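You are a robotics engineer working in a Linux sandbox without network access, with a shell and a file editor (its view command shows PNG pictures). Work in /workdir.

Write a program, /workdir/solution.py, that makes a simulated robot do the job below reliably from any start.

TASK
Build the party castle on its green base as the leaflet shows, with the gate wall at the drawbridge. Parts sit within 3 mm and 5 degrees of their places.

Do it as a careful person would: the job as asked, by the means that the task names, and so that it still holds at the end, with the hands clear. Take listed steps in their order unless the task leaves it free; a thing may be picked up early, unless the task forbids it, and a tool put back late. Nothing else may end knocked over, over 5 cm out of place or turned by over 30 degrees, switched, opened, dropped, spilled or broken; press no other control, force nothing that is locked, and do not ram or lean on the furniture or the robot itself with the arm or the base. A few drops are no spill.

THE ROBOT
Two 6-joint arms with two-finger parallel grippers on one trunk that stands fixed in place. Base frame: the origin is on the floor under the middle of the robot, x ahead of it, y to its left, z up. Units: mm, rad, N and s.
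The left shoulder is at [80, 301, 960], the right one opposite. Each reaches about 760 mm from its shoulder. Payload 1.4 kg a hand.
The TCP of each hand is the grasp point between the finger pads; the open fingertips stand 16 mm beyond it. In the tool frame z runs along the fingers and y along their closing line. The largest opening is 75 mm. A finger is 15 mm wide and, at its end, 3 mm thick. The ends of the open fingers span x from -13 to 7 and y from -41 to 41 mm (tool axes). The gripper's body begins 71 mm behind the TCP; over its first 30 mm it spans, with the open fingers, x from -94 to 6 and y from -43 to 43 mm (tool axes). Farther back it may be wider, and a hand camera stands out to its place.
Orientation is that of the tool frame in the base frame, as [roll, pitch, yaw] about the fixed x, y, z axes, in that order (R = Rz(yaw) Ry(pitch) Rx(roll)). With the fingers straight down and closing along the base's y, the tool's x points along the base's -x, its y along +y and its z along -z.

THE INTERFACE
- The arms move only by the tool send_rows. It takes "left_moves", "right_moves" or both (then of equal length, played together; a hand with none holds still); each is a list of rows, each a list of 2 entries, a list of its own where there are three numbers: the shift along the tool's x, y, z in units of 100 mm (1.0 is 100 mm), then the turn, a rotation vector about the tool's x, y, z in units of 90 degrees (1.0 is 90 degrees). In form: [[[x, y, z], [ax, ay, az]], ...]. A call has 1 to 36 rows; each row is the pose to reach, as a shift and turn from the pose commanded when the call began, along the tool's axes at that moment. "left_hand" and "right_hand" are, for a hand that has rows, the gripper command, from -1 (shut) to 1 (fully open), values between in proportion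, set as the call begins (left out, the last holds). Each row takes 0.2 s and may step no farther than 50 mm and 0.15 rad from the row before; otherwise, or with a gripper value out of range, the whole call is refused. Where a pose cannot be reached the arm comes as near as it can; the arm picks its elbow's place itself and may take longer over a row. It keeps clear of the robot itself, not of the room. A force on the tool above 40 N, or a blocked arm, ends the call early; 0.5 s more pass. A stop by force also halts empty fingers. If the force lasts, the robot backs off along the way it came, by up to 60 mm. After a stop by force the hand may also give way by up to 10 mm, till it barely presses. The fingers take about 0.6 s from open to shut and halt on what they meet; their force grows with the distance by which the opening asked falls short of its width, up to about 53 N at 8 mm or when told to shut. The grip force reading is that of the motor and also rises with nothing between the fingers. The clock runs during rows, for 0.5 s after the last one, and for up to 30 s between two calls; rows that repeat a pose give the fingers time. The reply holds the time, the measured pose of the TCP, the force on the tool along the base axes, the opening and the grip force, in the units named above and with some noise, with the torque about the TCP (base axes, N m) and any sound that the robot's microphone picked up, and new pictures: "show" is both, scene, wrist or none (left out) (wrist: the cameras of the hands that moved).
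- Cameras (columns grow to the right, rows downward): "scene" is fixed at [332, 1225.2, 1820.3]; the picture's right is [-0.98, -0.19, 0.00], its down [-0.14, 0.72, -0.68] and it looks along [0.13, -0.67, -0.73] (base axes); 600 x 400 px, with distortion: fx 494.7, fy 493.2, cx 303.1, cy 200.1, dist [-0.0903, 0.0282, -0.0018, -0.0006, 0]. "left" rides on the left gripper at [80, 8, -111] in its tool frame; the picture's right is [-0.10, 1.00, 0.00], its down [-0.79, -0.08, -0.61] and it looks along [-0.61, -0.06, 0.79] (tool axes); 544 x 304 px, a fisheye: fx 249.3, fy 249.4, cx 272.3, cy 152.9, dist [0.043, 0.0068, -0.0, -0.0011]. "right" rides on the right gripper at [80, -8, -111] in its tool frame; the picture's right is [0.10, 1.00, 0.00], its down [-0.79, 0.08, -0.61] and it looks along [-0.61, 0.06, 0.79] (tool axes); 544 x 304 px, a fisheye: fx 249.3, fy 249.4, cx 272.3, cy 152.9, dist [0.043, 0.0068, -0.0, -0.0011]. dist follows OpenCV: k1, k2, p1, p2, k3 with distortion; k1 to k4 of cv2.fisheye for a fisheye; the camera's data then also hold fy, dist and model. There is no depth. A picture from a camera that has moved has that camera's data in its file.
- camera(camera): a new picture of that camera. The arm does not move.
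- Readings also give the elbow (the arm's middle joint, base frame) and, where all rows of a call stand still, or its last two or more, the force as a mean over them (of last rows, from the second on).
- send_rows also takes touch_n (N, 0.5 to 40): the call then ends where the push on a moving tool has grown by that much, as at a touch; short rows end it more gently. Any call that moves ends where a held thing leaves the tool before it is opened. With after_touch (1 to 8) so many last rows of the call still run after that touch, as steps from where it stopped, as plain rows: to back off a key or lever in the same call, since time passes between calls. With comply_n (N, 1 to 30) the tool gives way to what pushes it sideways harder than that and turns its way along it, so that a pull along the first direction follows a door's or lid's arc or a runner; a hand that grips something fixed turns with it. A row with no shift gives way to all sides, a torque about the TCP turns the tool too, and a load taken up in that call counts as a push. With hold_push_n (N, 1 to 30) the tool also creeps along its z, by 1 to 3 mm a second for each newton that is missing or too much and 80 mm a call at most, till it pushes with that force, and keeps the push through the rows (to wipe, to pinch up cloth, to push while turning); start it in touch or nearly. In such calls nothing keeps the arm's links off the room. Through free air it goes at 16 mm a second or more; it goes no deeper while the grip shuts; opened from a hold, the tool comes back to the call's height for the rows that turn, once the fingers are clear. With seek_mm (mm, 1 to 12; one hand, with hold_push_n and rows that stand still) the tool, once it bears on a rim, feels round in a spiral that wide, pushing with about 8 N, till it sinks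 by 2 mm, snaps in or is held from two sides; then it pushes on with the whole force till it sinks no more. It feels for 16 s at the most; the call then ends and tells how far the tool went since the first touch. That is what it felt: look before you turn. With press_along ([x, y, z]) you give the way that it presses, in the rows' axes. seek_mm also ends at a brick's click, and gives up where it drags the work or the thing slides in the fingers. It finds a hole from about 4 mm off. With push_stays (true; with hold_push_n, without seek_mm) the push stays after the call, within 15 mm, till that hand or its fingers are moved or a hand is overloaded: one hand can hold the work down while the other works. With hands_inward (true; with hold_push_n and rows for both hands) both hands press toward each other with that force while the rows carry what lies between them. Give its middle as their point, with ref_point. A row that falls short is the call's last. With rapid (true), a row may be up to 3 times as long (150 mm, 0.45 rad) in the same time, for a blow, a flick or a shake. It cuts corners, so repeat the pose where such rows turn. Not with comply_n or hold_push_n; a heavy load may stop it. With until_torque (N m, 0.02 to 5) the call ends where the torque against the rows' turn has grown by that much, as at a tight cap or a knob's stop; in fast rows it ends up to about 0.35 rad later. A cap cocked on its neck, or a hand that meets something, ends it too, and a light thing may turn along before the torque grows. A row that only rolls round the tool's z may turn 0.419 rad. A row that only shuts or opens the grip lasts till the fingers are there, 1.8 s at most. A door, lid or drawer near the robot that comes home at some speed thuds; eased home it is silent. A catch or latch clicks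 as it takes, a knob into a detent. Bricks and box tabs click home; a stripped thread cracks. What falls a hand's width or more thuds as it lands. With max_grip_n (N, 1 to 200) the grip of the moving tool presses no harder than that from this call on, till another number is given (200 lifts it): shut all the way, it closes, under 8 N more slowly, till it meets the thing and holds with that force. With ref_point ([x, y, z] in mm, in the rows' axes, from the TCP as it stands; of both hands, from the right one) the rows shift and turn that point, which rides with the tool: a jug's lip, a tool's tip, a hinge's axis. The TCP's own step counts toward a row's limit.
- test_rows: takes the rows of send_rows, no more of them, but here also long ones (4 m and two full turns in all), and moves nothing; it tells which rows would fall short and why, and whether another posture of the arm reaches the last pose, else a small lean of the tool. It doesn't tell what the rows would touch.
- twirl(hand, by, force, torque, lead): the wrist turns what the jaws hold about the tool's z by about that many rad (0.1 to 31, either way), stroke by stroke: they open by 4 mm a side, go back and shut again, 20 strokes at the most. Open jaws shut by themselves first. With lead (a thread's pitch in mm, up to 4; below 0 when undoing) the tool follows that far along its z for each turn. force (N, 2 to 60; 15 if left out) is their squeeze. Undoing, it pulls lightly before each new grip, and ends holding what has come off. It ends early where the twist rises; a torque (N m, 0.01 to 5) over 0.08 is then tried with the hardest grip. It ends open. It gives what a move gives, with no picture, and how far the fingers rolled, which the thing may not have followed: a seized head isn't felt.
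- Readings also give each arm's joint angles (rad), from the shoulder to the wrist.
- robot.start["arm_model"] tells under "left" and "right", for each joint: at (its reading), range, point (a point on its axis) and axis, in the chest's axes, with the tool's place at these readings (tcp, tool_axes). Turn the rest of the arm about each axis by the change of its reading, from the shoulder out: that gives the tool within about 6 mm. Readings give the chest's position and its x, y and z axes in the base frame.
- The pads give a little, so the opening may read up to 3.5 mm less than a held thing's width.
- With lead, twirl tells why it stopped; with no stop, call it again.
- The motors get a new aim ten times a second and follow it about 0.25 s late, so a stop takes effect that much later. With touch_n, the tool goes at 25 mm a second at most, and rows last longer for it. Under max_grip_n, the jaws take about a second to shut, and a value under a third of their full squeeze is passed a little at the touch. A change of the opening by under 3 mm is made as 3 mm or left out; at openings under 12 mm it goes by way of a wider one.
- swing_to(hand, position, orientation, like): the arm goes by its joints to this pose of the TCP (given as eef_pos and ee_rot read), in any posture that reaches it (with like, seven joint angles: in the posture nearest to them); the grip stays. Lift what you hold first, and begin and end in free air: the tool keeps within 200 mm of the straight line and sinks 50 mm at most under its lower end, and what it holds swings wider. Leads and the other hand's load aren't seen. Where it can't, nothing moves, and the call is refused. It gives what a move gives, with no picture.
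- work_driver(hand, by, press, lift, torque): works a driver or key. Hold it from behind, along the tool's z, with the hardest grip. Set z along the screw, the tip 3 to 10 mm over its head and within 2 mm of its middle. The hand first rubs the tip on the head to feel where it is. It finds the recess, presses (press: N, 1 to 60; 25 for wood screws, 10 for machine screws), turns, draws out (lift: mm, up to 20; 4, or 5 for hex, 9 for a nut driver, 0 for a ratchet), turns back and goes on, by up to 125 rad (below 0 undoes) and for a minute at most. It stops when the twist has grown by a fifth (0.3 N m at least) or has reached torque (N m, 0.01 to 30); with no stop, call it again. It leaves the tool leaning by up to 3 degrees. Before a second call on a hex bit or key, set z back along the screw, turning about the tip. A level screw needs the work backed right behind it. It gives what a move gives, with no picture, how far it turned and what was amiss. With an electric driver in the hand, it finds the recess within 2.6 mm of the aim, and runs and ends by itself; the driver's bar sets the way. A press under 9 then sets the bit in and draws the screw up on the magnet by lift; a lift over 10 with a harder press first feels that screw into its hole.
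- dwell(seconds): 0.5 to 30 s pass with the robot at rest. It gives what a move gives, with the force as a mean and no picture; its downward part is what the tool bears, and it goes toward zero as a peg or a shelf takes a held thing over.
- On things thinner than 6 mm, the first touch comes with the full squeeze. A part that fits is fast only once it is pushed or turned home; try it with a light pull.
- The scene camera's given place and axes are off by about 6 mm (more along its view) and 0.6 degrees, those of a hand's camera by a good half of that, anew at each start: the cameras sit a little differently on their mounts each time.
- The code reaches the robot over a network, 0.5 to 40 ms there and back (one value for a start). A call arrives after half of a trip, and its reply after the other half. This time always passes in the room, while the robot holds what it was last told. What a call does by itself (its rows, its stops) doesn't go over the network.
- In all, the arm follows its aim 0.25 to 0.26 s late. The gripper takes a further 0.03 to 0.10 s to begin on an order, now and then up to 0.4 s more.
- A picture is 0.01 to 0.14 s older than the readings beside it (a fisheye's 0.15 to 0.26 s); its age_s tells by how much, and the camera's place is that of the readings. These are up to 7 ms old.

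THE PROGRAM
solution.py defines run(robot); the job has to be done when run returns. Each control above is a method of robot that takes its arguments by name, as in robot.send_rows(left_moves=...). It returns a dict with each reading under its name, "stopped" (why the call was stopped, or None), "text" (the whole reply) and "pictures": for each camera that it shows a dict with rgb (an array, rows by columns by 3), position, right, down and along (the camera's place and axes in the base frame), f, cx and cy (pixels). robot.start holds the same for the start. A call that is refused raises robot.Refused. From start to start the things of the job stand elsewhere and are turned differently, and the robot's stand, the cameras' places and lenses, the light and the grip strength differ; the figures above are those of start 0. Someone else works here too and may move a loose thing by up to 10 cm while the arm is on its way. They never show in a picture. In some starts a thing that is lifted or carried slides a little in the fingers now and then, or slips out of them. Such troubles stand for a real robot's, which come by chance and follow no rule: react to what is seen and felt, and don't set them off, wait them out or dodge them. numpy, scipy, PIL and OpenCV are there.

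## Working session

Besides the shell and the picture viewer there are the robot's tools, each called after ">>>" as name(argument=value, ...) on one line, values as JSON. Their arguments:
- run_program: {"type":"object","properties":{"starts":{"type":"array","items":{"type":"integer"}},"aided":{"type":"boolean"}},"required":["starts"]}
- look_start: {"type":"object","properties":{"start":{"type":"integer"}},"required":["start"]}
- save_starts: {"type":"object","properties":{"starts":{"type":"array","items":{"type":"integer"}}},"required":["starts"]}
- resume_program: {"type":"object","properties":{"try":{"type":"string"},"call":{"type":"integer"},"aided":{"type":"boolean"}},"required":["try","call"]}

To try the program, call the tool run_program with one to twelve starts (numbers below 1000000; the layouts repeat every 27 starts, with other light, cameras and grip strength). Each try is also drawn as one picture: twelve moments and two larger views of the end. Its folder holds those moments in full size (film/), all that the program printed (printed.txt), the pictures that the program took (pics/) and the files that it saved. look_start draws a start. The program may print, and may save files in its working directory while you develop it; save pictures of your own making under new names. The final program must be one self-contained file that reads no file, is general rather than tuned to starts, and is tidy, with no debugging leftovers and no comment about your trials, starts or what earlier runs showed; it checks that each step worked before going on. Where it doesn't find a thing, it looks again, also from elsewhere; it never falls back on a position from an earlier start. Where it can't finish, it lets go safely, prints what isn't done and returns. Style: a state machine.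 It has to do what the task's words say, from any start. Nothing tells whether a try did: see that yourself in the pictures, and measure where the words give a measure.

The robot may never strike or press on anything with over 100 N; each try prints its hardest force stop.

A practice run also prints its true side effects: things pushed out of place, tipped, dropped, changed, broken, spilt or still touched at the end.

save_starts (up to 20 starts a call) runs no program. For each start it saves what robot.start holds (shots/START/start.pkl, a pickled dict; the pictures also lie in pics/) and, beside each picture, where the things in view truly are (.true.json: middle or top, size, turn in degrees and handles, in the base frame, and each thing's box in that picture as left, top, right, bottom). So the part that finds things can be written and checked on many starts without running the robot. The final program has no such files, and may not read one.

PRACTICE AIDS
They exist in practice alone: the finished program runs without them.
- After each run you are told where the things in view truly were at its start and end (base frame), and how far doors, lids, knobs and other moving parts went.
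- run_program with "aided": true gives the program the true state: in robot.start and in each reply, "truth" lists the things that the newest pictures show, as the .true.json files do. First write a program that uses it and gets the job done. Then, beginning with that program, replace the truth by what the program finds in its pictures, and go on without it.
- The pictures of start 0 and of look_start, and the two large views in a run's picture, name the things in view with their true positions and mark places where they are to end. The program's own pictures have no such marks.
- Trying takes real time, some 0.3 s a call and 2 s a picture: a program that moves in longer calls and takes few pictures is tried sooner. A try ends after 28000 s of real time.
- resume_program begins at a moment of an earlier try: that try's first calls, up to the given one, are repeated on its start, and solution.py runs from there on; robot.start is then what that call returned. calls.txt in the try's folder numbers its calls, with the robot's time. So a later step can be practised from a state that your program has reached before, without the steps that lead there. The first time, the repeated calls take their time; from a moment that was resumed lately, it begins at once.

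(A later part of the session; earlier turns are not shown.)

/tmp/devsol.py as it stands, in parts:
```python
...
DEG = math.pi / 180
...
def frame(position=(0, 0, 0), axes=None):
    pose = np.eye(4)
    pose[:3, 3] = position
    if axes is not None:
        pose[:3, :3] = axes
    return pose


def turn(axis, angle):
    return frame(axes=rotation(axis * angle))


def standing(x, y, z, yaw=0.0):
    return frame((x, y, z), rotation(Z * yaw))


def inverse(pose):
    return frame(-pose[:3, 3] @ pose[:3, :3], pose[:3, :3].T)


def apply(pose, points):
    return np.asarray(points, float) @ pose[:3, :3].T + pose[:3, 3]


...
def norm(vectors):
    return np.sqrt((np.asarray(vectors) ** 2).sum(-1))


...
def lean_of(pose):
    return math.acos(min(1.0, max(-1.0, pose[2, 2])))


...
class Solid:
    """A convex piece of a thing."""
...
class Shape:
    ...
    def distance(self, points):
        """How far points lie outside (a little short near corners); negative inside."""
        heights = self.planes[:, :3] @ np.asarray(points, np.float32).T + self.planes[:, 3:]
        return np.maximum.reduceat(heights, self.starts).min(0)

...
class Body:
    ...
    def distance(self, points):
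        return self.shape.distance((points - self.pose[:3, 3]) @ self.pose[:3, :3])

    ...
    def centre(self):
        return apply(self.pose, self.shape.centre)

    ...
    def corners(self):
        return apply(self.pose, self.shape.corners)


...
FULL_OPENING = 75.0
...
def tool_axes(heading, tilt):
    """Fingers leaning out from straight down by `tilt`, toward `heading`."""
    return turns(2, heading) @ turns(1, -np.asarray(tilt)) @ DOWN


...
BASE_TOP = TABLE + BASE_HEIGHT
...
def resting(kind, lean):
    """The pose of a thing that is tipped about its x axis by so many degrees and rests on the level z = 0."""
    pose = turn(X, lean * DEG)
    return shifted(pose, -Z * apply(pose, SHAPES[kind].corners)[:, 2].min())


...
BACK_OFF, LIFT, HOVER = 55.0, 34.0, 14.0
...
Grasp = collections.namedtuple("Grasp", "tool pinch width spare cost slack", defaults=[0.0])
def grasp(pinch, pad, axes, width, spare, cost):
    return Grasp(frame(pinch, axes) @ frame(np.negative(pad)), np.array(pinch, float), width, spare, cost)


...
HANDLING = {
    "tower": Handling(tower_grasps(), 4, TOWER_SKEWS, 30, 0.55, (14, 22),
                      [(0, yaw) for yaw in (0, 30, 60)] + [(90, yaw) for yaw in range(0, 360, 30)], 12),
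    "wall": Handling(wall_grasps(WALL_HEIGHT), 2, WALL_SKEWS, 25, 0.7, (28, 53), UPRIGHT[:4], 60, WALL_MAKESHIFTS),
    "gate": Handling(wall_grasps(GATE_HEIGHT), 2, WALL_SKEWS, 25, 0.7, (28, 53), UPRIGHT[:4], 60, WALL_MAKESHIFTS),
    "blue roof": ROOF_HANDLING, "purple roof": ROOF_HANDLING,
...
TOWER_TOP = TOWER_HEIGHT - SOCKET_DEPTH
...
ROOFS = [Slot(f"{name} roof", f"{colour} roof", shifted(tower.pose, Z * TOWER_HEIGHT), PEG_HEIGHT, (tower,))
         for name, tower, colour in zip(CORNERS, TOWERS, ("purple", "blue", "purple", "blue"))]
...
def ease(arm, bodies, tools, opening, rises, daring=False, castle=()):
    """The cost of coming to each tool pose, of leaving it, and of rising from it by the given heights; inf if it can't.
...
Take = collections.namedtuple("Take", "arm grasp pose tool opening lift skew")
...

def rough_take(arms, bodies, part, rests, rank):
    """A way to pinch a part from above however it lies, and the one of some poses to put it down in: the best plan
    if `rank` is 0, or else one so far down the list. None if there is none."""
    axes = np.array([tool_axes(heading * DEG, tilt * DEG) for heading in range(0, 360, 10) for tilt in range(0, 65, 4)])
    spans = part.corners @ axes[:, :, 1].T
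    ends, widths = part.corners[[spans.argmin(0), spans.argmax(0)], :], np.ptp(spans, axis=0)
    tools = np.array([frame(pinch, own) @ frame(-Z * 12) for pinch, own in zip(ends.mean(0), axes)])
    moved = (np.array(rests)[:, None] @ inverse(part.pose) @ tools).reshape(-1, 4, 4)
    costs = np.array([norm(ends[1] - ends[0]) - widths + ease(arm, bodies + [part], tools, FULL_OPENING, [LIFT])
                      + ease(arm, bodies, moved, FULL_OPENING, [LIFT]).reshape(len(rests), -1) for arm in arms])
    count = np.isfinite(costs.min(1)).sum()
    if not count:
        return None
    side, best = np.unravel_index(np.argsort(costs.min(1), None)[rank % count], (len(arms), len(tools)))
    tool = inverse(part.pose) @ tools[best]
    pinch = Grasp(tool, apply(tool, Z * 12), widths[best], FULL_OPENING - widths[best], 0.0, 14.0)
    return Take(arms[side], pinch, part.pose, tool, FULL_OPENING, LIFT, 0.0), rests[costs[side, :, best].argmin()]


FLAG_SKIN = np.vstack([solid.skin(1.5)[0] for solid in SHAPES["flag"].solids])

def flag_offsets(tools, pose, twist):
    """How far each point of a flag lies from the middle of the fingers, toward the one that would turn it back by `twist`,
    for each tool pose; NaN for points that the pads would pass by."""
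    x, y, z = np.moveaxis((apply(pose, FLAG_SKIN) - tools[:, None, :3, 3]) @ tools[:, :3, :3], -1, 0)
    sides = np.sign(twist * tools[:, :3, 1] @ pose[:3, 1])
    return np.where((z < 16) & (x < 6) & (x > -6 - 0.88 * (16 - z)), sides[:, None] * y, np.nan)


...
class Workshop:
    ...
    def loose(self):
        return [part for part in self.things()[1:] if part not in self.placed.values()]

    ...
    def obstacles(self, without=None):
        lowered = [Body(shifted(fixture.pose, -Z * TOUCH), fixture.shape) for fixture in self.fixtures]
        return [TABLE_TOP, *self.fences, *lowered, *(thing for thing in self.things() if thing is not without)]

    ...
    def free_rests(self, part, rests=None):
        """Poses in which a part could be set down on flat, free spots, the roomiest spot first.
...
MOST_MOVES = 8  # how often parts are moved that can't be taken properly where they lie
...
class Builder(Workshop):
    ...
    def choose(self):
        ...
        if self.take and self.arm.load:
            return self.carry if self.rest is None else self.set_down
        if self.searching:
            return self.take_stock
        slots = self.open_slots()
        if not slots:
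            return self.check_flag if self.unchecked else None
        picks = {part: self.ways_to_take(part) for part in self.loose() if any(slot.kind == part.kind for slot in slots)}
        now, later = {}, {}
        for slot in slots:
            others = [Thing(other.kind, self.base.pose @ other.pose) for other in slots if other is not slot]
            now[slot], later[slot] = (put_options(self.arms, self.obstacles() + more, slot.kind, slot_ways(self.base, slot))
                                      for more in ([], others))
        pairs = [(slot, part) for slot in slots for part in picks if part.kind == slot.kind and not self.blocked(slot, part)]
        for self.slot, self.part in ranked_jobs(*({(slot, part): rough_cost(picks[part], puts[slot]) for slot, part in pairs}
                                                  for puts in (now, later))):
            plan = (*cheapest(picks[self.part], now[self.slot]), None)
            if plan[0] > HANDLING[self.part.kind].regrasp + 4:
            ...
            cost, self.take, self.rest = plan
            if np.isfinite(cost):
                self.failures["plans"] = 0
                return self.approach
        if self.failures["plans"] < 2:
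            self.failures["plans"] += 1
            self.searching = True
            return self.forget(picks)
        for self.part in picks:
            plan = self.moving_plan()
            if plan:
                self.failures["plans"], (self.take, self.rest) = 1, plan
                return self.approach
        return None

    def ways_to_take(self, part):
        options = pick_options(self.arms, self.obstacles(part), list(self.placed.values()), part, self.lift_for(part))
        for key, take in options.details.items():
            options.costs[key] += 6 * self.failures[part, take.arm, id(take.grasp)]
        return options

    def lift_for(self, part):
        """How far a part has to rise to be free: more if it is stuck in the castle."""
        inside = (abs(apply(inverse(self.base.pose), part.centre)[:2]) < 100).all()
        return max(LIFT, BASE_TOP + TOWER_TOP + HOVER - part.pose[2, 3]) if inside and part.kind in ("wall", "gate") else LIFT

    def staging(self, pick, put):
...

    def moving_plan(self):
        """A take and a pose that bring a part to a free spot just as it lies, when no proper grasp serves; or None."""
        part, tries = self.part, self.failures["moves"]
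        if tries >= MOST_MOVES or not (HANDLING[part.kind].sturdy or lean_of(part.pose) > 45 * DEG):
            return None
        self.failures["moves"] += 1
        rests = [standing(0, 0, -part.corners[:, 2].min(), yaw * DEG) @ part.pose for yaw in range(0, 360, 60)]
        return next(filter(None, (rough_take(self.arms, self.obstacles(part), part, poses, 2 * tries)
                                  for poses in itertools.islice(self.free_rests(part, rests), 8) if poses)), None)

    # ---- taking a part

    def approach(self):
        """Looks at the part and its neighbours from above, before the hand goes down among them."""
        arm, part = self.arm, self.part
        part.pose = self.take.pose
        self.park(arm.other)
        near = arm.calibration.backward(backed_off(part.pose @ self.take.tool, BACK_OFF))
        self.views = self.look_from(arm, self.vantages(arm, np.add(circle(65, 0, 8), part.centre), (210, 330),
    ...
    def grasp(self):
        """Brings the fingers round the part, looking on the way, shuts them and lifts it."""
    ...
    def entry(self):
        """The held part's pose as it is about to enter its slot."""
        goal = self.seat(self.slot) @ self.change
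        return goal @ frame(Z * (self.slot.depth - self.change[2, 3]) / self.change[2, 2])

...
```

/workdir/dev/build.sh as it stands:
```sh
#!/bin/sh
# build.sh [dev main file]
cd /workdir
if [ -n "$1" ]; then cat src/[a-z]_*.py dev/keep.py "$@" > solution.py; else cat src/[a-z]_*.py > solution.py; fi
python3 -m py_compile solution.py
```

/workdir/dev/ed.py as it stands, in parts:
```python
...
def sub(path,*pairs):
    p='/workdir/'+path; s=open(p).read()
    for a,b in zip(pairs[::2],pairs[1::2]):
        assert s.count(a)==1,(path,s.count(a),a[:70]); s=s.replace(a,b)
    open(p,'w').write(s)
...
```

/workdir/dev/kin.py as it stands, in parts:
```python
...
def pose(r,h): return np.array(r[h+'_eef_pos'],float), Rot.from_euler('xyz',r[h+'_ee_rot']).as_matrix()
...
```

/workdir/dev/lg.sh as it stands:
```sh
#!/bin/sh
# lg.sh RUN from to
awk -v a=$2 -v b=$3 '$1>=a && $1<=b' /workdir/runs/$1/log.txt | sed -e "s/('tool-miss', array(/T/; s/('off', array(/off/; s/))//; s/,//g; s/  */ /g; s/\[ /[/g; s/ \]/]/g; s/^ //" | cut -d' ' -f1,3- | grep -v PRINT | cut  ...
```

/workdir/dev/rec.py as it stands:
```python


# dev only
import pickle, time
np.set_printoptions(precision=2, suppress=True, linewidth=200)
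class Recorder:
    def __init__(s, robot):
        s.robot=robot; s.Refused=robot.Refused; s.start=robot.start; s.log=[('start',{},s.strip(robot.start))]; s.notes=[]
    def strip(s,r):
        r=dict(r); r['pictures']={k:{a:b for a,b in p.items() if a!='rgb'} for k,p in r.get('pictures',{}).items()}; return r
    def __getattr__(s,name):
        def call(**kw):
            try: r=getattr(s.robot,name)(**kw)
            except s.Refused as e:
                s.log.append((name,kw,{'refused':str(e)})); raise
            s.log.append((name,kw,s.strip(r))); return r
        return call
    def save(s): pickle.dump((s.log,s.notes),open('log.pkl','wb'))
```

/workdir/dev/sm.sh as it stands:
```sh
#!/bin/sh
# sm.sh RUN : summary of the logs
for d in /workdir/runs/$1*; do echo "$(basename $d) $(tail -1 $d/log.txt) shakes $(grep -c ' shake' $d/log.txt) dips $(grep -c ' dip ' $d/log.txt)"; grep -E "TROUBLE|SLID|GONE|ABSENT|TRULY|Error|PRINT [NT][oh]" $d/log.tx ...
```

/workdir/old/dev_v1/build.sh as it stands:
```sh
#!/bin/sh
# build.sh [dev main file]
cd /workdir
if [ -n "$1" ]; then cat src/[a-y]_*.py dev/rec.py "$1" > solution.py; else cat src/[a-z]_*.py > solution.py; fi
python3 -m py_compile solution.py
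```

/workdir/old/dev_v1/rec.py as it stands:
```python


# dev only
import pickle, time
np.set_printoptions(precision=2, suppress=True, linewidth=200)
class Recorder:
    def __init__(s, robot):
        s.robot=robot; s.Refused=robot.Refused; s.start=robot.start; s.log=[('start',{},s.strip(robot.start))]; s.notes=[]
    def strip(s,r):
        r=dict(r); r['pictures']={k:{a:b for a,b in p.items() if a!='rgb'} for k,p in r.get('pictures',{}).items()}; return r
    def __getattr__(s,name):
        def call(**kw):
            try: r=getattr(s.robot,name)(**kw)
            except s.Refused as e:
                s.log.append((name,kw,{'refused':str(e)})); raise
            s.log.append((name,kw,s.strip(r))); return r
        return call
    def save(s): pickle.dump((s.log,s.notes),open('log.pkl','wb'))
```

```bash
cd /workdir; cat dev/ed.py; cat > /tmp/e1.py <<'E'
exec(open('dev/ed.py').read())
s=open('src/j_planning.py').read()
a=s.index('def rough_take('); z=s.index('FLAG_SKIN =')
new='''def between_pads(points):
    """Which of some points in the tool frame the fingers meet as they shut."""
    x, _, z = np.moveaxis(points, -1, 0)
    return (z < 16) & (x < 6) & (x > -6 - 0.88 * (16 - z))


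def rough_grasps(part):
    """Ways to pinch a part from above however it lies: where it is widest, or a little aside of that."""
    skin = apply(part.pose, Solid(part.shape.corners).skin(2.0)[0])
    for heading, tilt in itertools.product(range(0, 360, 10), range(0, 65, 8)):
        axes = tool_axes(heading * DEG, tilt * DEG)
        points = skin @ axes
        widest = points[[(side * points[:, 1] + 0.02 * skin[:, 2]).argmax() for side in (-1, 1)]]
        for aside, depth in itertools.product((0, -8, 8, -16, 16), (12, 14)):
            spot = widest.mean(0) - (aside, 0, depth)
            met = points[between_pads(points - spot)]
            if len(met):
                ends = met[[met[:, 1].argmin(), met[:, 1].argmax()]]
                spot[1], width = ends[:, 1].mean(), np.ptp(ends[:, 1])
                tool = inverse(part.pose) @ frame(axes @ spot, axes)
                cost = norm(ends[1] - ends[0]) + np.ptp(points[:, 1]) - 2 * width + abs(aside) / 4 + 2 * (depth - 12)
                yield Grasp(tool, apply(tool, ends.mean(0) - spot), width, 9, cost, 14.0)


def rough_takes(arms, bodies, part, lift):
    """The ways to take a part by one of these grasps, best first, with their costs."""
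    grasps, takes = list(rough_grasps(part)), []
    for arm, (opening, price) in itertools.product(arms, ((FULL_OPENING, 0), (63, 3), (51, 3), (30, 3))):
        own = [each for each in grasps if each.width + each.spare <= opening]
        if own:
            costs = ease(arm, bodies + [part], part.pose @ np.array([each.tool for each in own]), opening, [LIFT, lift])
            takes += [(price + cost + each.cost, Take(arm, each, part.pose, each.tool, opening, lift, 0.0))
                      for cost, each in zip(costs, own) if np.isfinite(cost)]
    return sorted(takes, key=lambda entry: entry[0])


def rough_plan(takes, bodies, rests, rank):
    """One of these takes and the one of some poses to put the part down in: the best plan if `rank` is 0,
    or else one so far down the list. None if there is none."""
    plans = []
    for cost, take in takes:
        costs = cost + ease(take.arm, bodies, np.array(rests) @ take.tool, take.opening, [LIFT])
        plans += [(costs.min(), take, rests[costs.argmin()])] * int(np.isfinite(costs.min()))
    return sorted(plans, key=lambda plan: plan[0])[rank % len(plans)][1:] if plans else None


'''
s=s[:a]+new+s[z:]
s=s.replace('''    x, y, z = np.moveaxis((apply(pose, FLAG_SKIN) - tools[:, None, :3, 3]) @ tools[:, :3, :3], -1, 0)
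    sides = np.sign(twist * tools[:, :3, 1] @ pose[:3, 1])
    return np.where((z < 16) & (x < 6) & (x > -6 - 0.88 * (16 - z)), sides[:, None] * y, np.nan)
''','''    points = (apply(pose, FLAG_SKIN) - tools[:, None, :3, 3]) @ tools[:, :3, :3]
    sides = np.sign(twist * tools[:, :3, 1] @ pose[:3, 1])
    return np.where(between_pads(points), sides[:, None] * points[..., 1], np.nan)
''')
open('src/j_planning.py','w').write(s)
sub('src/z_builder.py','''        now, later = {}, {}
''','''        if self.plan_move(part for part in picks if self.lift_for(part) > LIFT and np.isinf(picks[part].costs.min())):
            return self.approach
        now, later = {}, {}
''')
sub('src/z_builder.py','''        for self.part in picks:
            plan = self.moving_plan()
            if plan:
                self.failures["plans"], (self.take, self.rest) = 1, plan
                return self.approach
        return None
''','''        self.failures["plans"] = 1
        return self.approach if self.plan_move(picks) else None
''')
sub('src/z_builder.py','''        """How far a part has to rise to be free: more if it is stuck in the castle."""
        inside = (abs(apply(inverse(self.base.pose), part.centre)[:2]) < 100).all()
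        return max(LIFT, BASE_TOP + TOWER_TOP + HOVER - part.pose[2, 3]) if inside and part.kind in ("wall", "gate") else LIFT
''','''        """How far a part has to rise to be free: more if it is stuck in the castle or has fallen into it."""
        inside = (abs(apply(inverse(self.base.pose), part.centre)[:2]) < 100).all() and part.kind != "tower"
        return max(LIFT, BASE_TOP + TOWER_TOP + HOVER - part.corners[:, 2].min()) if inside else LIFT
''')
s=open('src/z_builder.py').read()
a=s.index('    def moving_plan('); z=s.index('    # ---- taking a part')
s=s[:a]+'''    def plan_move(self, parts):
        """Plans to bring one of some parts that no proper grasp serves to a free spot, just as it lies; tells if that can be done."""
        for part in parts:
            if self.failures["moves"] < MOST_MOVES and (HANDLING[part.kind].sturdy or lean_of(part.pose) > 45 * DEG):
                takes = rough_takes(self.arms, self.obstacles(part), part, self.lift_for(part))[:150]
                rests = [standing(0, 0, -part.corners[:, 2].min(), yaw * DEG) @ part.pose for yaw in range(0, 360, 60)]
                for poses in filter(None, itertools.islice(self.free_rests(part, rests), 8 * bool(takes))):
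                    plan = rough_plan(takes, self.obstacles(part), poses, 2 * self.failures["moves"])
                    if plan:
                        self.failures["moves"] += 1
                        self.part, (self.take, self.rest) = part, plan
                        return True
        return False

'''+s[z:]
open('src/z_builder.py','w').write(s)
E
python3 /tmp/e1.py; grep -n "moving_plan\|rough_take\b" dev/m_run.py dev/keep.py src/*; cat src/[a-z]_*.py dev/keep.py dev/m_run.py > /tmp/devsol.py; cat > dev/t122.py <<'E'
exec(open('/tmp/devsol.py').read())
def show(b,f):
    t=time.time(); b.failures['moves']=0
    r=b.plan_move([f])
    if r:
        k=b.take; T=k.pose@k.tool; print(k.arm.side,T[:3,2].round(2).tolist(),T[:3,3].round(),round(k.grasp.width,1),round(k.grasp.cost,1),k.opening,round(k.lift),b.rest[:3,3].round(),round(time.time()-t,1))
    else: print(None,round(time.time()-t,1))
b=take('runs/076_start1008/ck_894.pkl')
show(b,[p for p in b.loose() if p.kind=='flag'][0])
b=take('runs/078_start1016/ck_693.pkl')
f=[p for p in b.loose() if p.kind=='purple roof' and abs(p.centre[1]-150)<40][0]
show(b,f)
rng=np.random.default_rng(0)
others=[p for p in b.loose() if 'roof' in p.kind and p is not f]
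for n in range(4):
    if n:
        others[n-1].pose=b.base.pose@ROOFS[n-1].pose
    for k in range(6):
        while True:
            r=turn(Z,rng.uniform(0,6.3))@resting('purple roof',116 if k>1 else 0)
            f.pose=b.base.pose@frame((*rng.uniform(-50,50,2),0))@r
            if min(x.distance(f.corners).min() for x in b.placed.values())>0 and abs(apply(inverse(b.base.pose),f.corners)[:,:2]).max()<72: break
        print(n,k,apply(inverse(b.base.pose),f.centre).round(),b.ways_to_take(f).costs.min().round(1),end=' '); show(b,f)
E
python3 dev/t122.py
```

```text
# ed.py: helper for exact replacements
def sub(path,*pairs):
    p='/workdir/'+path; s=open(p).read()
    for a,b in zip(pairs[::2],pairs[1::2]):
        assert s.count(a)==1,(path,s.count(a),a[:70]); s=s.replace(a,b)
    open(p,'w').write(s)
def between(path,a,b,new):
    p='/workdir/'+path; s=open(p).read(); assert s.count(a)==1,(s.count(a),a); i=s.index(a); j=s.index(b,i+len(a)) if b else len(s)
    open(p,'w').write(s[:i]+new+s[j:])
left [-0.0, -0.64, -0.77] [547. 211. 749.] 61.3 6.9 75.0 34 [443. 425. 741.] 1.9
left [0.0, -0.0, -1.0] [477. 151. 789.] 50.8 12.6 63 106 [522. 503. 769.] 1.8
0 0 [23.  4. 27.] inf left [-0.0, -0.64, -0.77] [507. 114. 774.] 53.6 2.4 63 106 [530. 480. 739.] 2.0
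0 1 [36.  4. 27.] inf None 1.9
0 2 [34. -2. 18.] inf right [0.32, 0.56, -0.77] [508. 122. 795.] 32.1 36.0 63 106 [ 578. -238.  769.] 1.5
0 3 [16. -9. 18.] inf left [0.14, 0.24, -0.96] [503. 122. 778.] 51.7 20.0 63 106 [554. 477. 769.] 2.0
0 4 [-34. -28.  18.] inf left [0.0, -0.28, -0.96] [470. 157. 787.] 55.0 0.5 75.0 106 [545. 461. 769.] 1.7
0 5 [-21. -15.  18.] inf left [0.11, -0.09, -0.99] [490. 146. 776.] 52.9 18.4 63 106 [525. 456. 769.] 1.9
1 0 [  7. -18.  27.] inf left [0.12, 0.07, -0.99] [484. 128. 772.] 54.0 0.0 63 106 [515. 480. 739.] 2.0
1 1 [-16. -11.  27.] inf None 1.7
1 2 [-42.  -7.  18.] inf left [0.09, -0.26, -0.96] [505. 161. 792.] 37.0 23.2 63 106 [534. 464. 769.] 1.4
1 3 [46.  8. 18.] inf left [0.31, 0.26, -0.91] [518. 121. 796.] 6.3 57.0 51 106 [536. 492. 769.] 1.6
1 4 [-14.   8.  18.] inf left [0.09, -0.26, -0.96] [504. 161. 791.] 53.9 3.3 63 106 [503. 501. 769.] 1.5
1 5 [-17. -21.  18.] inf None 1.3
2 0 [-20.  17.  27.] inf left [-0.14, -0.24, -0.96] [519. 152. 776.] 53.6 6.3 63 106 [425. 480. 739.] 1.6
2 1 [13. 43. 27.] inf None 1.4
2 2 [-11.   3.  18.] inf left [0.41, -0.0, -0.91] [511. 141. 783.] 55.3 2.2 75.0 106 [448. 472. 769.] 1.8
2 3 [ 29. -12.  18.] inf left [0.27, -0.05, -0.96] [518.  93. 791.] 17.9 41.6 75.0 106 [449. 485. 769.] 1.5
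2 4 [-23.  41.  18.] inf left [0.0, -0.41, -0.91] [546. 137. 791.] 54.1 6.3 75.0 106 [446. 469. 769.] 1.3
2 5 [-34.  -3.  18.] inf left [-0.26, -0.31, -0.91] [490. 145. 793.] 18.9 39.3 30 106 [421. 456. 769.] 1.4
3 0 [ 9.  5. 27.] inf None 1.7
3 1 [  6. -21.  27.] inf left [0.0, 0.0, -1.0] [489. 134. 775.] 53.5 6.5 63 106 [425. 480. 739.] 1.9
3 2 [-19. -18.  18.] inf left [0.28, -0.0, -0.96] [508. 153. 789.] 47.9 9.8 63 106 [448. 474. 769.] 1.4
3 3 [ 21. -15.  18.] inf None 1.5
3 4 [-30.  22.  18.] inf left [-0.09, -0.11, -0.99] [527. 153. 774.] 53.4 14.7 63 106 [415. 502. 769.] 1.5
3 5 [-45.  14.  18.] inf None 1.4
```

```bash
cd /workdir; cat > /tmp/e1.py <<'E'
exec(open('dev/ed.py').read())
sub('src/j_planning.py','''        own = [each for each in grasps if each.width + each.spare <= opening]''','''        own = [each for each in grasps if each.width + each.spare <= opening and each.cost < 30]''')
E
python3 /tmp/e1.py; echo "parts=99 troubles=8 views=1 resume=/workdir/runs/078_start1016/ck_693.pkl" > dev/options.txt; dev/build.sh dev/m_run.py
```

```text
(no output)
```

>>> resume_program(try="078_start1016", call=693, aided=true)

```text
start 1016: the program ran to its end; ended at 2028 s after 585 calls; force stops 0; side effects: none; picture: runs/079_start1016/film.png
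truly, at the start (base frame, mm): castle base middle [502.0, 129.0, 739.0], turned -92.0 degrees; castle tower middle [585.0, 666.0, 752.0], turned -9.0 degrees; castle wall middle [558.0, -118.0, 770.0], turned -73.0 degrees; tower roof middle [421.0, 568.0, 766.0], turned 63.0 degrees; castle flag middle [432.0, 346.0, 769.0], turned -91.0 degrees; castle tower middle [600.0, 454.0, 794.0], turned -50.0 degrees; castle wall middle [439.0, -153.0, 770.0], turned -73.0 degrees; tower roof middle [416.0, -238.0, 766.0], turned -165.0 degrees; castle flag middle [494.0, 345.0, 769.0], turned -91.0 degrees; castle tower middle [726.0, 571.0, 785.0], turned -1.0 degrees; castle wall middle [617.0, -100.0, 770.0], turned -73.0 degrees; tower roof middle [607.0, -283.0, 766.0], turned 8.0 degrees; castle flag middle [556.0, 344.0, 769.0], turned -91.0 degrees; castle tower middle [658.0, 631.0, 785.0], turned 75.0 degrees; gate wall middle [498.0, -135.0, 778.0], turned -73.0 degrees; tower roof middle [389.0, 452.0, 766.0], turned 94.0 degrees
truly, at the end (base frame, mm): castle base middle [502.0, 129.0, 739.0], turned -92.0 degrees; castle tower middle [579.0, 196.0, 795.0], turned -92.0 degrees; castle wall middle [576.0, 124.0, 779.0], turned -92.0 degrees; tower roof middle [579.0, 196.0, 867.0], turned -8.0 degrees; castle flag middle [572.0, 38.0, 904.0], turned -94.0 degrees; castle tower middle [439.0, 201.0, 795.0], turned 178.0 degrees; castle wall middle [509.0, 198.0, 779.0], turned -2.0 degrees; tower roof middle [439.0, 201.0, 867.0], turned 142.0 degrees; castle flag middle [439.0, 184.0, 904.0], turned -91.0 degrees; castle tower middle [434.0, 61.0, 795.0], turned -3.0 degrees; castle wall middle [503.0, 58.0, 779.0], turned 177.0 degrees; tower roof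 middle [573.0, 55.0, 867.0], turned 11.0 degrees; castle flag middle [576.0, 179.0, 904.0], turned -94.0 degrees; castle tower middle [574.0, 55.0, 795.0], turned 88.0 degrees; gate wall middle [437.0, 131.0, 787.0], turned -92.0 degrees; tower roof middle [434.0, 61.0, 867.0], turned 30.0 degrees
16 placed
```

```bash
cd /workdir; dev/lg.sh 079_start1016 693 800 200 | grep -v "castle base\|^... shake\|^... miss" | head -90; dev/sm.sh 079
```

```text
693 CHOOSE
693 -> back right roof [481 155 766] left pinch [-3.21 3.55 15.32] tilt 0 in part 114 skew 0 open 63 rest (array([521 503 768] dtype=int32) 114) cpu 2
693 APPROACH
698 GRASP
698 confirm purple roof True [0.5 1.6 0.6 0.9 0.9 0.] 52:52 T[-39. -16.4 169.2 1.4 -5.1 5.3] true [-1 -9 -1] L115
700 confirm purple roof True [-0.1 -1.2 0.6 -0.8 0.4 0.] 53:53/50:50 T[-3. 1.9 56.3 1.2 -0.1 0.] true [0 -8 -2] L115
702 confirm purple roof True [-0.1 -0. -0.1 -0.2 0. 0.] 53:53/48:50/38:45 T[-0.7 -2.1 22. 0.1 -0.3 -0.3] true [0 -8 -1] L115
704 confirm purple roof True [-0.4 0.2 -0.2 -0.2 0.1 0.] 52:53/47:48/40:48/33:37 T[-2.1 -0.4 1. 0.4 -0.1 -0.1] true [0 -8 -1] L115
710 trim F [9.1 -3.3 -0.9]
711 grip 0 -> 47.9 F [4. -3.7 -0.2]
713 grip 0 -> 47.9 F [-2.1 1.1 1.4] sag -3.0
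713 CHOOSE
713 SET_DOWN
716 grip 63 -> 63.0 F [-4.3 -1.2 1.7]
718 confirm purple roof True [5.6 0.1 -1.8 -0.5 3.4 -6.5] 79:80 true [3 -6 1] L114
718 CHOOSE
718 -> front right roof [384 455 767] left pinch [0. 0. 11.1] tilt 23 in part 23 skew 0 open 75.0 rest None cpu 1
718 APPROACH
721 GRASP
721 confirm blue roof True [-0.7 0.5 -1.3 -0. -0.2 -0.] 92:92 T[-13.1 68. 163. 17.2 -7. 14.5] true [5 -5 0] L0
723 confirm blue roof True [1.6 0.6 -0.1 -0.2 -0.2 -0.] 92:92/92:92 T[-13.9 3.6 53.3 0.4 0.6 0.1] true [3 -5 0] L0
725 confirm blue roof True [0. 0.5 -0.2 -0.1 -0.1 -0.] 92:92/92:92/93:93 T[-5.7 1.5 17.3 0.1 0.3 -0.1] true [3 -6 0] L0
727 confirm blue roof True [0.4 -0.3 -0.1 -0. -0.1 0.] 92:92/92:92/93:93/87:91 T[-0.5 3.4 1. 0.2 -0.2 0.2] true [3 -5 0] L0
730 trim F [-4.2 -2.8 2.8]
731 grip 0 -> 52.4 F [-3.2 -3. 1.7]
733 grip 0 -> 52.4 F [2.7 1.1 -2.9] sag -1.3
733 CHOOSE
733 CARRY
734 POST_OBSERVER
737 LINE_UP
738 TRULY MOVED castle flag [618. 343. 769.]
749 dip F [-3.8 2.2 1.3]
751 PUSH_HOME
755 grip 72.0 -> 71.4 F [1.2 -0.1 0.3]
756 CHECK_PLACE
758 CHOOSE
758 -> back right roof [420 -232 766] left pinch [0. 0. 12.4] tilt 45 in part 45 skew 0 open 75.0 rest None cpu 1
758 APPROACH
763 GRASP
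763 confirm purple roof None [0. 0. 0. 0. 0. 0.] 29:93 T[-22.4 97.9 183. 19.9 -15.1 12.] true [-13 -9 -2] L18
765 confirm purple roof False [0. 0. 0. 0. 0. 0.] 14:93/1:91 T[-4.2 21.8 52.5 -0.1 -0. 0.] true [-13 -9 -2] L18
766 CHOOSE
766 TAKE_STOCK
775 found purple roof[411 -235 764]L19 [('leaflet' [778 500]) ('rack' [548 -172]) ('stand' [521 448])] missing {}
775 CHOOSE
775 -> back left roof [415 572 766] left pinch [0. 0. 11.1] tilt 23 in part 23 skew 0 open 75.0 rest None cpu 1
775 APPROACH
780 GRASP
780 confirm blue roof True [-1.8 2.7 -2.3 0.2 0.5 -0.] 87:92 T[30.5 -107.3 185.2 -5.6 -8.8 -13.8] true [7 -7 2] L0
782 confirm blue roof True [0.8 -2.2 1.8 -0.5 -0.1 0.] 71:75/76:77 T[-5.6 -7.6 52.2 0.1 -0.1 -0.] true [6 -5 0] L0
784 confirm blue roof True [0.7 1.7 -1. 0.1 -0.1 0.] 87:92/91:92/85:89 T[-0.7 -3.6 23.8 -0. -0.1 -0.2] true [6 -7 1] L0
786 confirm blue roof True [-0.1 -1. 0.4 0. -0.1 -0.] 88:92/91:92/83:87/71:77 T[2.6 3.3 1.7 0.1 -0. 0.1] true [6 -6 1] L0
792 trim F [-1.6 -2.1 0.4]
793 grip 0 -> 52.9 F [-2.4 -1.9 1.4]
795 grip 0 -> 52.9 F [1.5 1.4 -2.1] sag 2.5
795 CHOOSE
795 CARRY
796 POST_OBSERVER
799 LINE_UP
079_start1016 1278   2028 END placed 16 troubles 3 cpu 83 shakes 37 dips 8
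 738 1175 TRULY MOVED castle flag [618. 343. 769.]
 889 1386 TROUBLE stopped in row 6 (left hand): the held thing left the tool; the commanded pose is now the measured one 
 897 1400 TRULY MOVED tower roof [624. 506. 766.]
 919 1448 TRULY MOVED tower roof [544. 508. 766.]
1058 1660 SLID [-0.3 -5. -0.8 1.8 0. 0.8] 44:48/78:96 3.9 true [ 0 -6 0] L2 Y2
1103 1725 SLID [ 0.6 3.5 4.6 -1.6 -0.7 -0.5] 39:60/78:80 3.9 true [ 7 128 -56] L4 Y1
```

```bash
cd /workdir; dev/lg.sh 079_start1016 865 975 200 | grep -v "castle base\|^... shake\|^... miss" | head -90
```

```text
865 grip 72.0 -> 71.7 F [0.3 1.6 2.4]
866 CHECK_PLACE
868 CHOOSE
868 -> back right roof [532 479 757] left pinch [0. 0. 12.19] tilt 53 in part 68 skew 0 open 75.0 rest None cpu 1
868 APPROACH
873 GRASP
873 confirm purple roof True [-2.2 -0.6 0.8 0.3 -0.5 -0.] 74:74 T[-32.9 -49.8 177.9 -40.1 -1.8 0.4] true [5 -6 -1] L114
875 confirm purple roof True [0.8 0.6 -4.1 -1.6 0.5 -0.] 74:74/74:85 T[-12.6 -24.7 53.8 1.3 -0.2 -0.1] true [4 -6 2] L114
877 confirm purple roof True [-0.5 0.3 0.3 -0.1 0.3 -0.] 74:74/77:87/69:86 T[-3.3 -8.7 20.4 0.3 -0.2 0.] true [5 -6 2] L114
879 confirm purple roof True [0.5 -0.2 -0.4 -0.4 0.2 0.] 74:74/76:85/67:84/50:78 T[0.6 -2.2 3.4 0.3 -0.2 -0.] true [4 -6 2] L114
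885 trim F [-0.5 0.4 4.5]
886 grip 0 -> 52.6 F [-0.6 -0.2 4.]
888 grip 0 -> 52.6 F [0. 0.8 -3.7] sag 2.7
888 CHOOSE
888 CARRY
889 TROUBLE stopped in row 6 (left hand): the held thing left the tool; the commanded pose is now the measured one 
889 RECOVER
892 CHOOSE
892 INSPECT
897 TRULY MOVED tower roof [624. 506. 766.]
907 seen None 168:205/0:0/3:3/99:114 true [-1 -7 0] L0 Y-0
907 seen back right tower 184:254/33:36/124:177/177:182 [0.1 -0.5 -0.2 0.1 0.1 0.5] true [-3 -8 0] L0 Y-1
907 seen front left tower 145:205/66:67/81:81/64:84 [-0.1 0.4 -0.1 -0.2 -0. 0.8] true [-1 -7 0] L0 Y-1
907 seen front right tower 273:277/110:130/170:181/0:2 [0.6 -0.4 -0.1 0.2 0. -0.1] true [-3 -6 0] L0 Y-0
907 seen back left tower 8:10/0:0/0:0/139:177 [0.1 0.2 -0. -0.1 0.2 -0.2] true [-2 -8 0] L0 Y-0
907 seen left wall 15:22/0:0/0:0/65:66 [-0.1 0.3 0.1 0.1 -0. 0.4] true [-1 -8 0] L0 Y-1
907 seen back wall 16:23/27:41/32:51/82:82 [0.3 -0.6 0.1 0.4 -0.1 0.6] true [-3 -9 0] L0 Y-1
907 seen right wall 41:55/0:0/7:9/52:53 [0. -0.3 0.1 0.3 -0.2 -0.4] true [-2 -7 0] L0 Y-1
907 seen gate 30:46/42:47/45:49/33:38 [0. 0.1 -0. -0. 0.2 0.5] true [-2 -7 0] L0 Y-1
907 seen front right roof 53:61/73:73/76:78/45:48 [0.1 -0.3 0.2 0.2 0.2 0.] true [-3 -6 0] L0
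907 seen back left roof 32:33/28:28/50:50/82:92 [0.4 0.3 -0. 0. 0.2 -0.] true [-2 -9 0] L0
907 seen front left roof 73:73/68:71/72:74/61:69 [-0.5 0.9 0.1 -0.3 0.2 -0.5] true [-1 -7 0] L0
907 CHOOSE
907 TAKE_STOCK
914 found purple roof[618 513 766]L0 [('leaflet' [778 500]) ('rack' [548 -172]) ('stand' [521 448])] missing {}
914 CHOOSE
914 -> back right roof [618 513 766] left pinch [0. 0. 11.7] tilt 30 in part 30 skew 0 open 75.0 rest None cpu 0
914 APPROACH
917 GRASP
917 confirm purple roof True [-0. 1.1 -2.2 0.1 -0.6 0.] 77:92 T[-84.8 -36.1 171.8 -5.1 8.4 -6.7] true [6 -8 2] L0
919 TRULY MOVED tower roof [544. 508. 766.]
919 confirm purple roof False [0. 0. 0. 0. 0. 0.] 83:92/0:89 T[-11.8 -8.4 59.2 0.4 -0.3 -0.1] true [-74 -6 2] L0
920 CHOOSE
920 TAKE_STOCK
929 found purple roof[537 513 766]L0 [('leaflet' [778 500]) ('rack' [548 -172]) ('stand' [521 448])] missing {}
929 CHOOSE
929 -> back right roof [537 513 766] left pinch [0. 0. 11.7] tilt 30 in part 30 skew 0 open 75.0 rest None cpu 0
929 APPROACH
932 GRASP
932 confirm purple roof True [2.6 0.9 0.3 0.2 -0.2 -0.] 92:92 T[11.3 -88.8 169.4 -27.3 -9.9 3.7] true [3 -7 0] L0
934 confirm purple roof True [-3. -0.8 -0.8 0.2 0.1 -0.] 92:92/72:76 T[-5. -14.1 49.5 -0.9 -0.3 0.2] true [6 -6 1] L0
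936 confirm purple roof True [1. -0.3 -0.1 -0. -0.1 0.] 92:92/71:76/70:77 T[-3.2 -4.8 20.9 0.1 -0.1 -0.] true [5 -5 1] L0
938 confirm purple roof True [-0.3 0.4 -0.8 -0. 0.1 0.] 76:76/72:76/70:77/60:69 T[2.3 -1. 4.2 0.1 -0.2 -0.1] true [6 -6 1] L0
944 trim F [0.4 -0.6 2.8]
945 grip 0 -> 52.4 F [0.5 -0.5 3.]
947 grip 0 -> 52.4 F [3.5 1.9 -3.4] sag 3.9
947 CHOOSE
947 CARRY
948 POST_OBSERVER
951 LINE_UP
974 dip F [-6.2 2.9 0.5]
```

```bash
cd /workdir; cp -r src old/src_079; dev/build.sh; wc -l solution.py; python3 -m pyflakes solution.py 2>&1 | head; awk 'length>140' solution.py | wc -l; grep -n "truth\|pickle\|open(" solution.py | head; cp solution.py old/solution_080.py
```

```text
2674 solution.py
python3.13: No module named pyflakes
1
```

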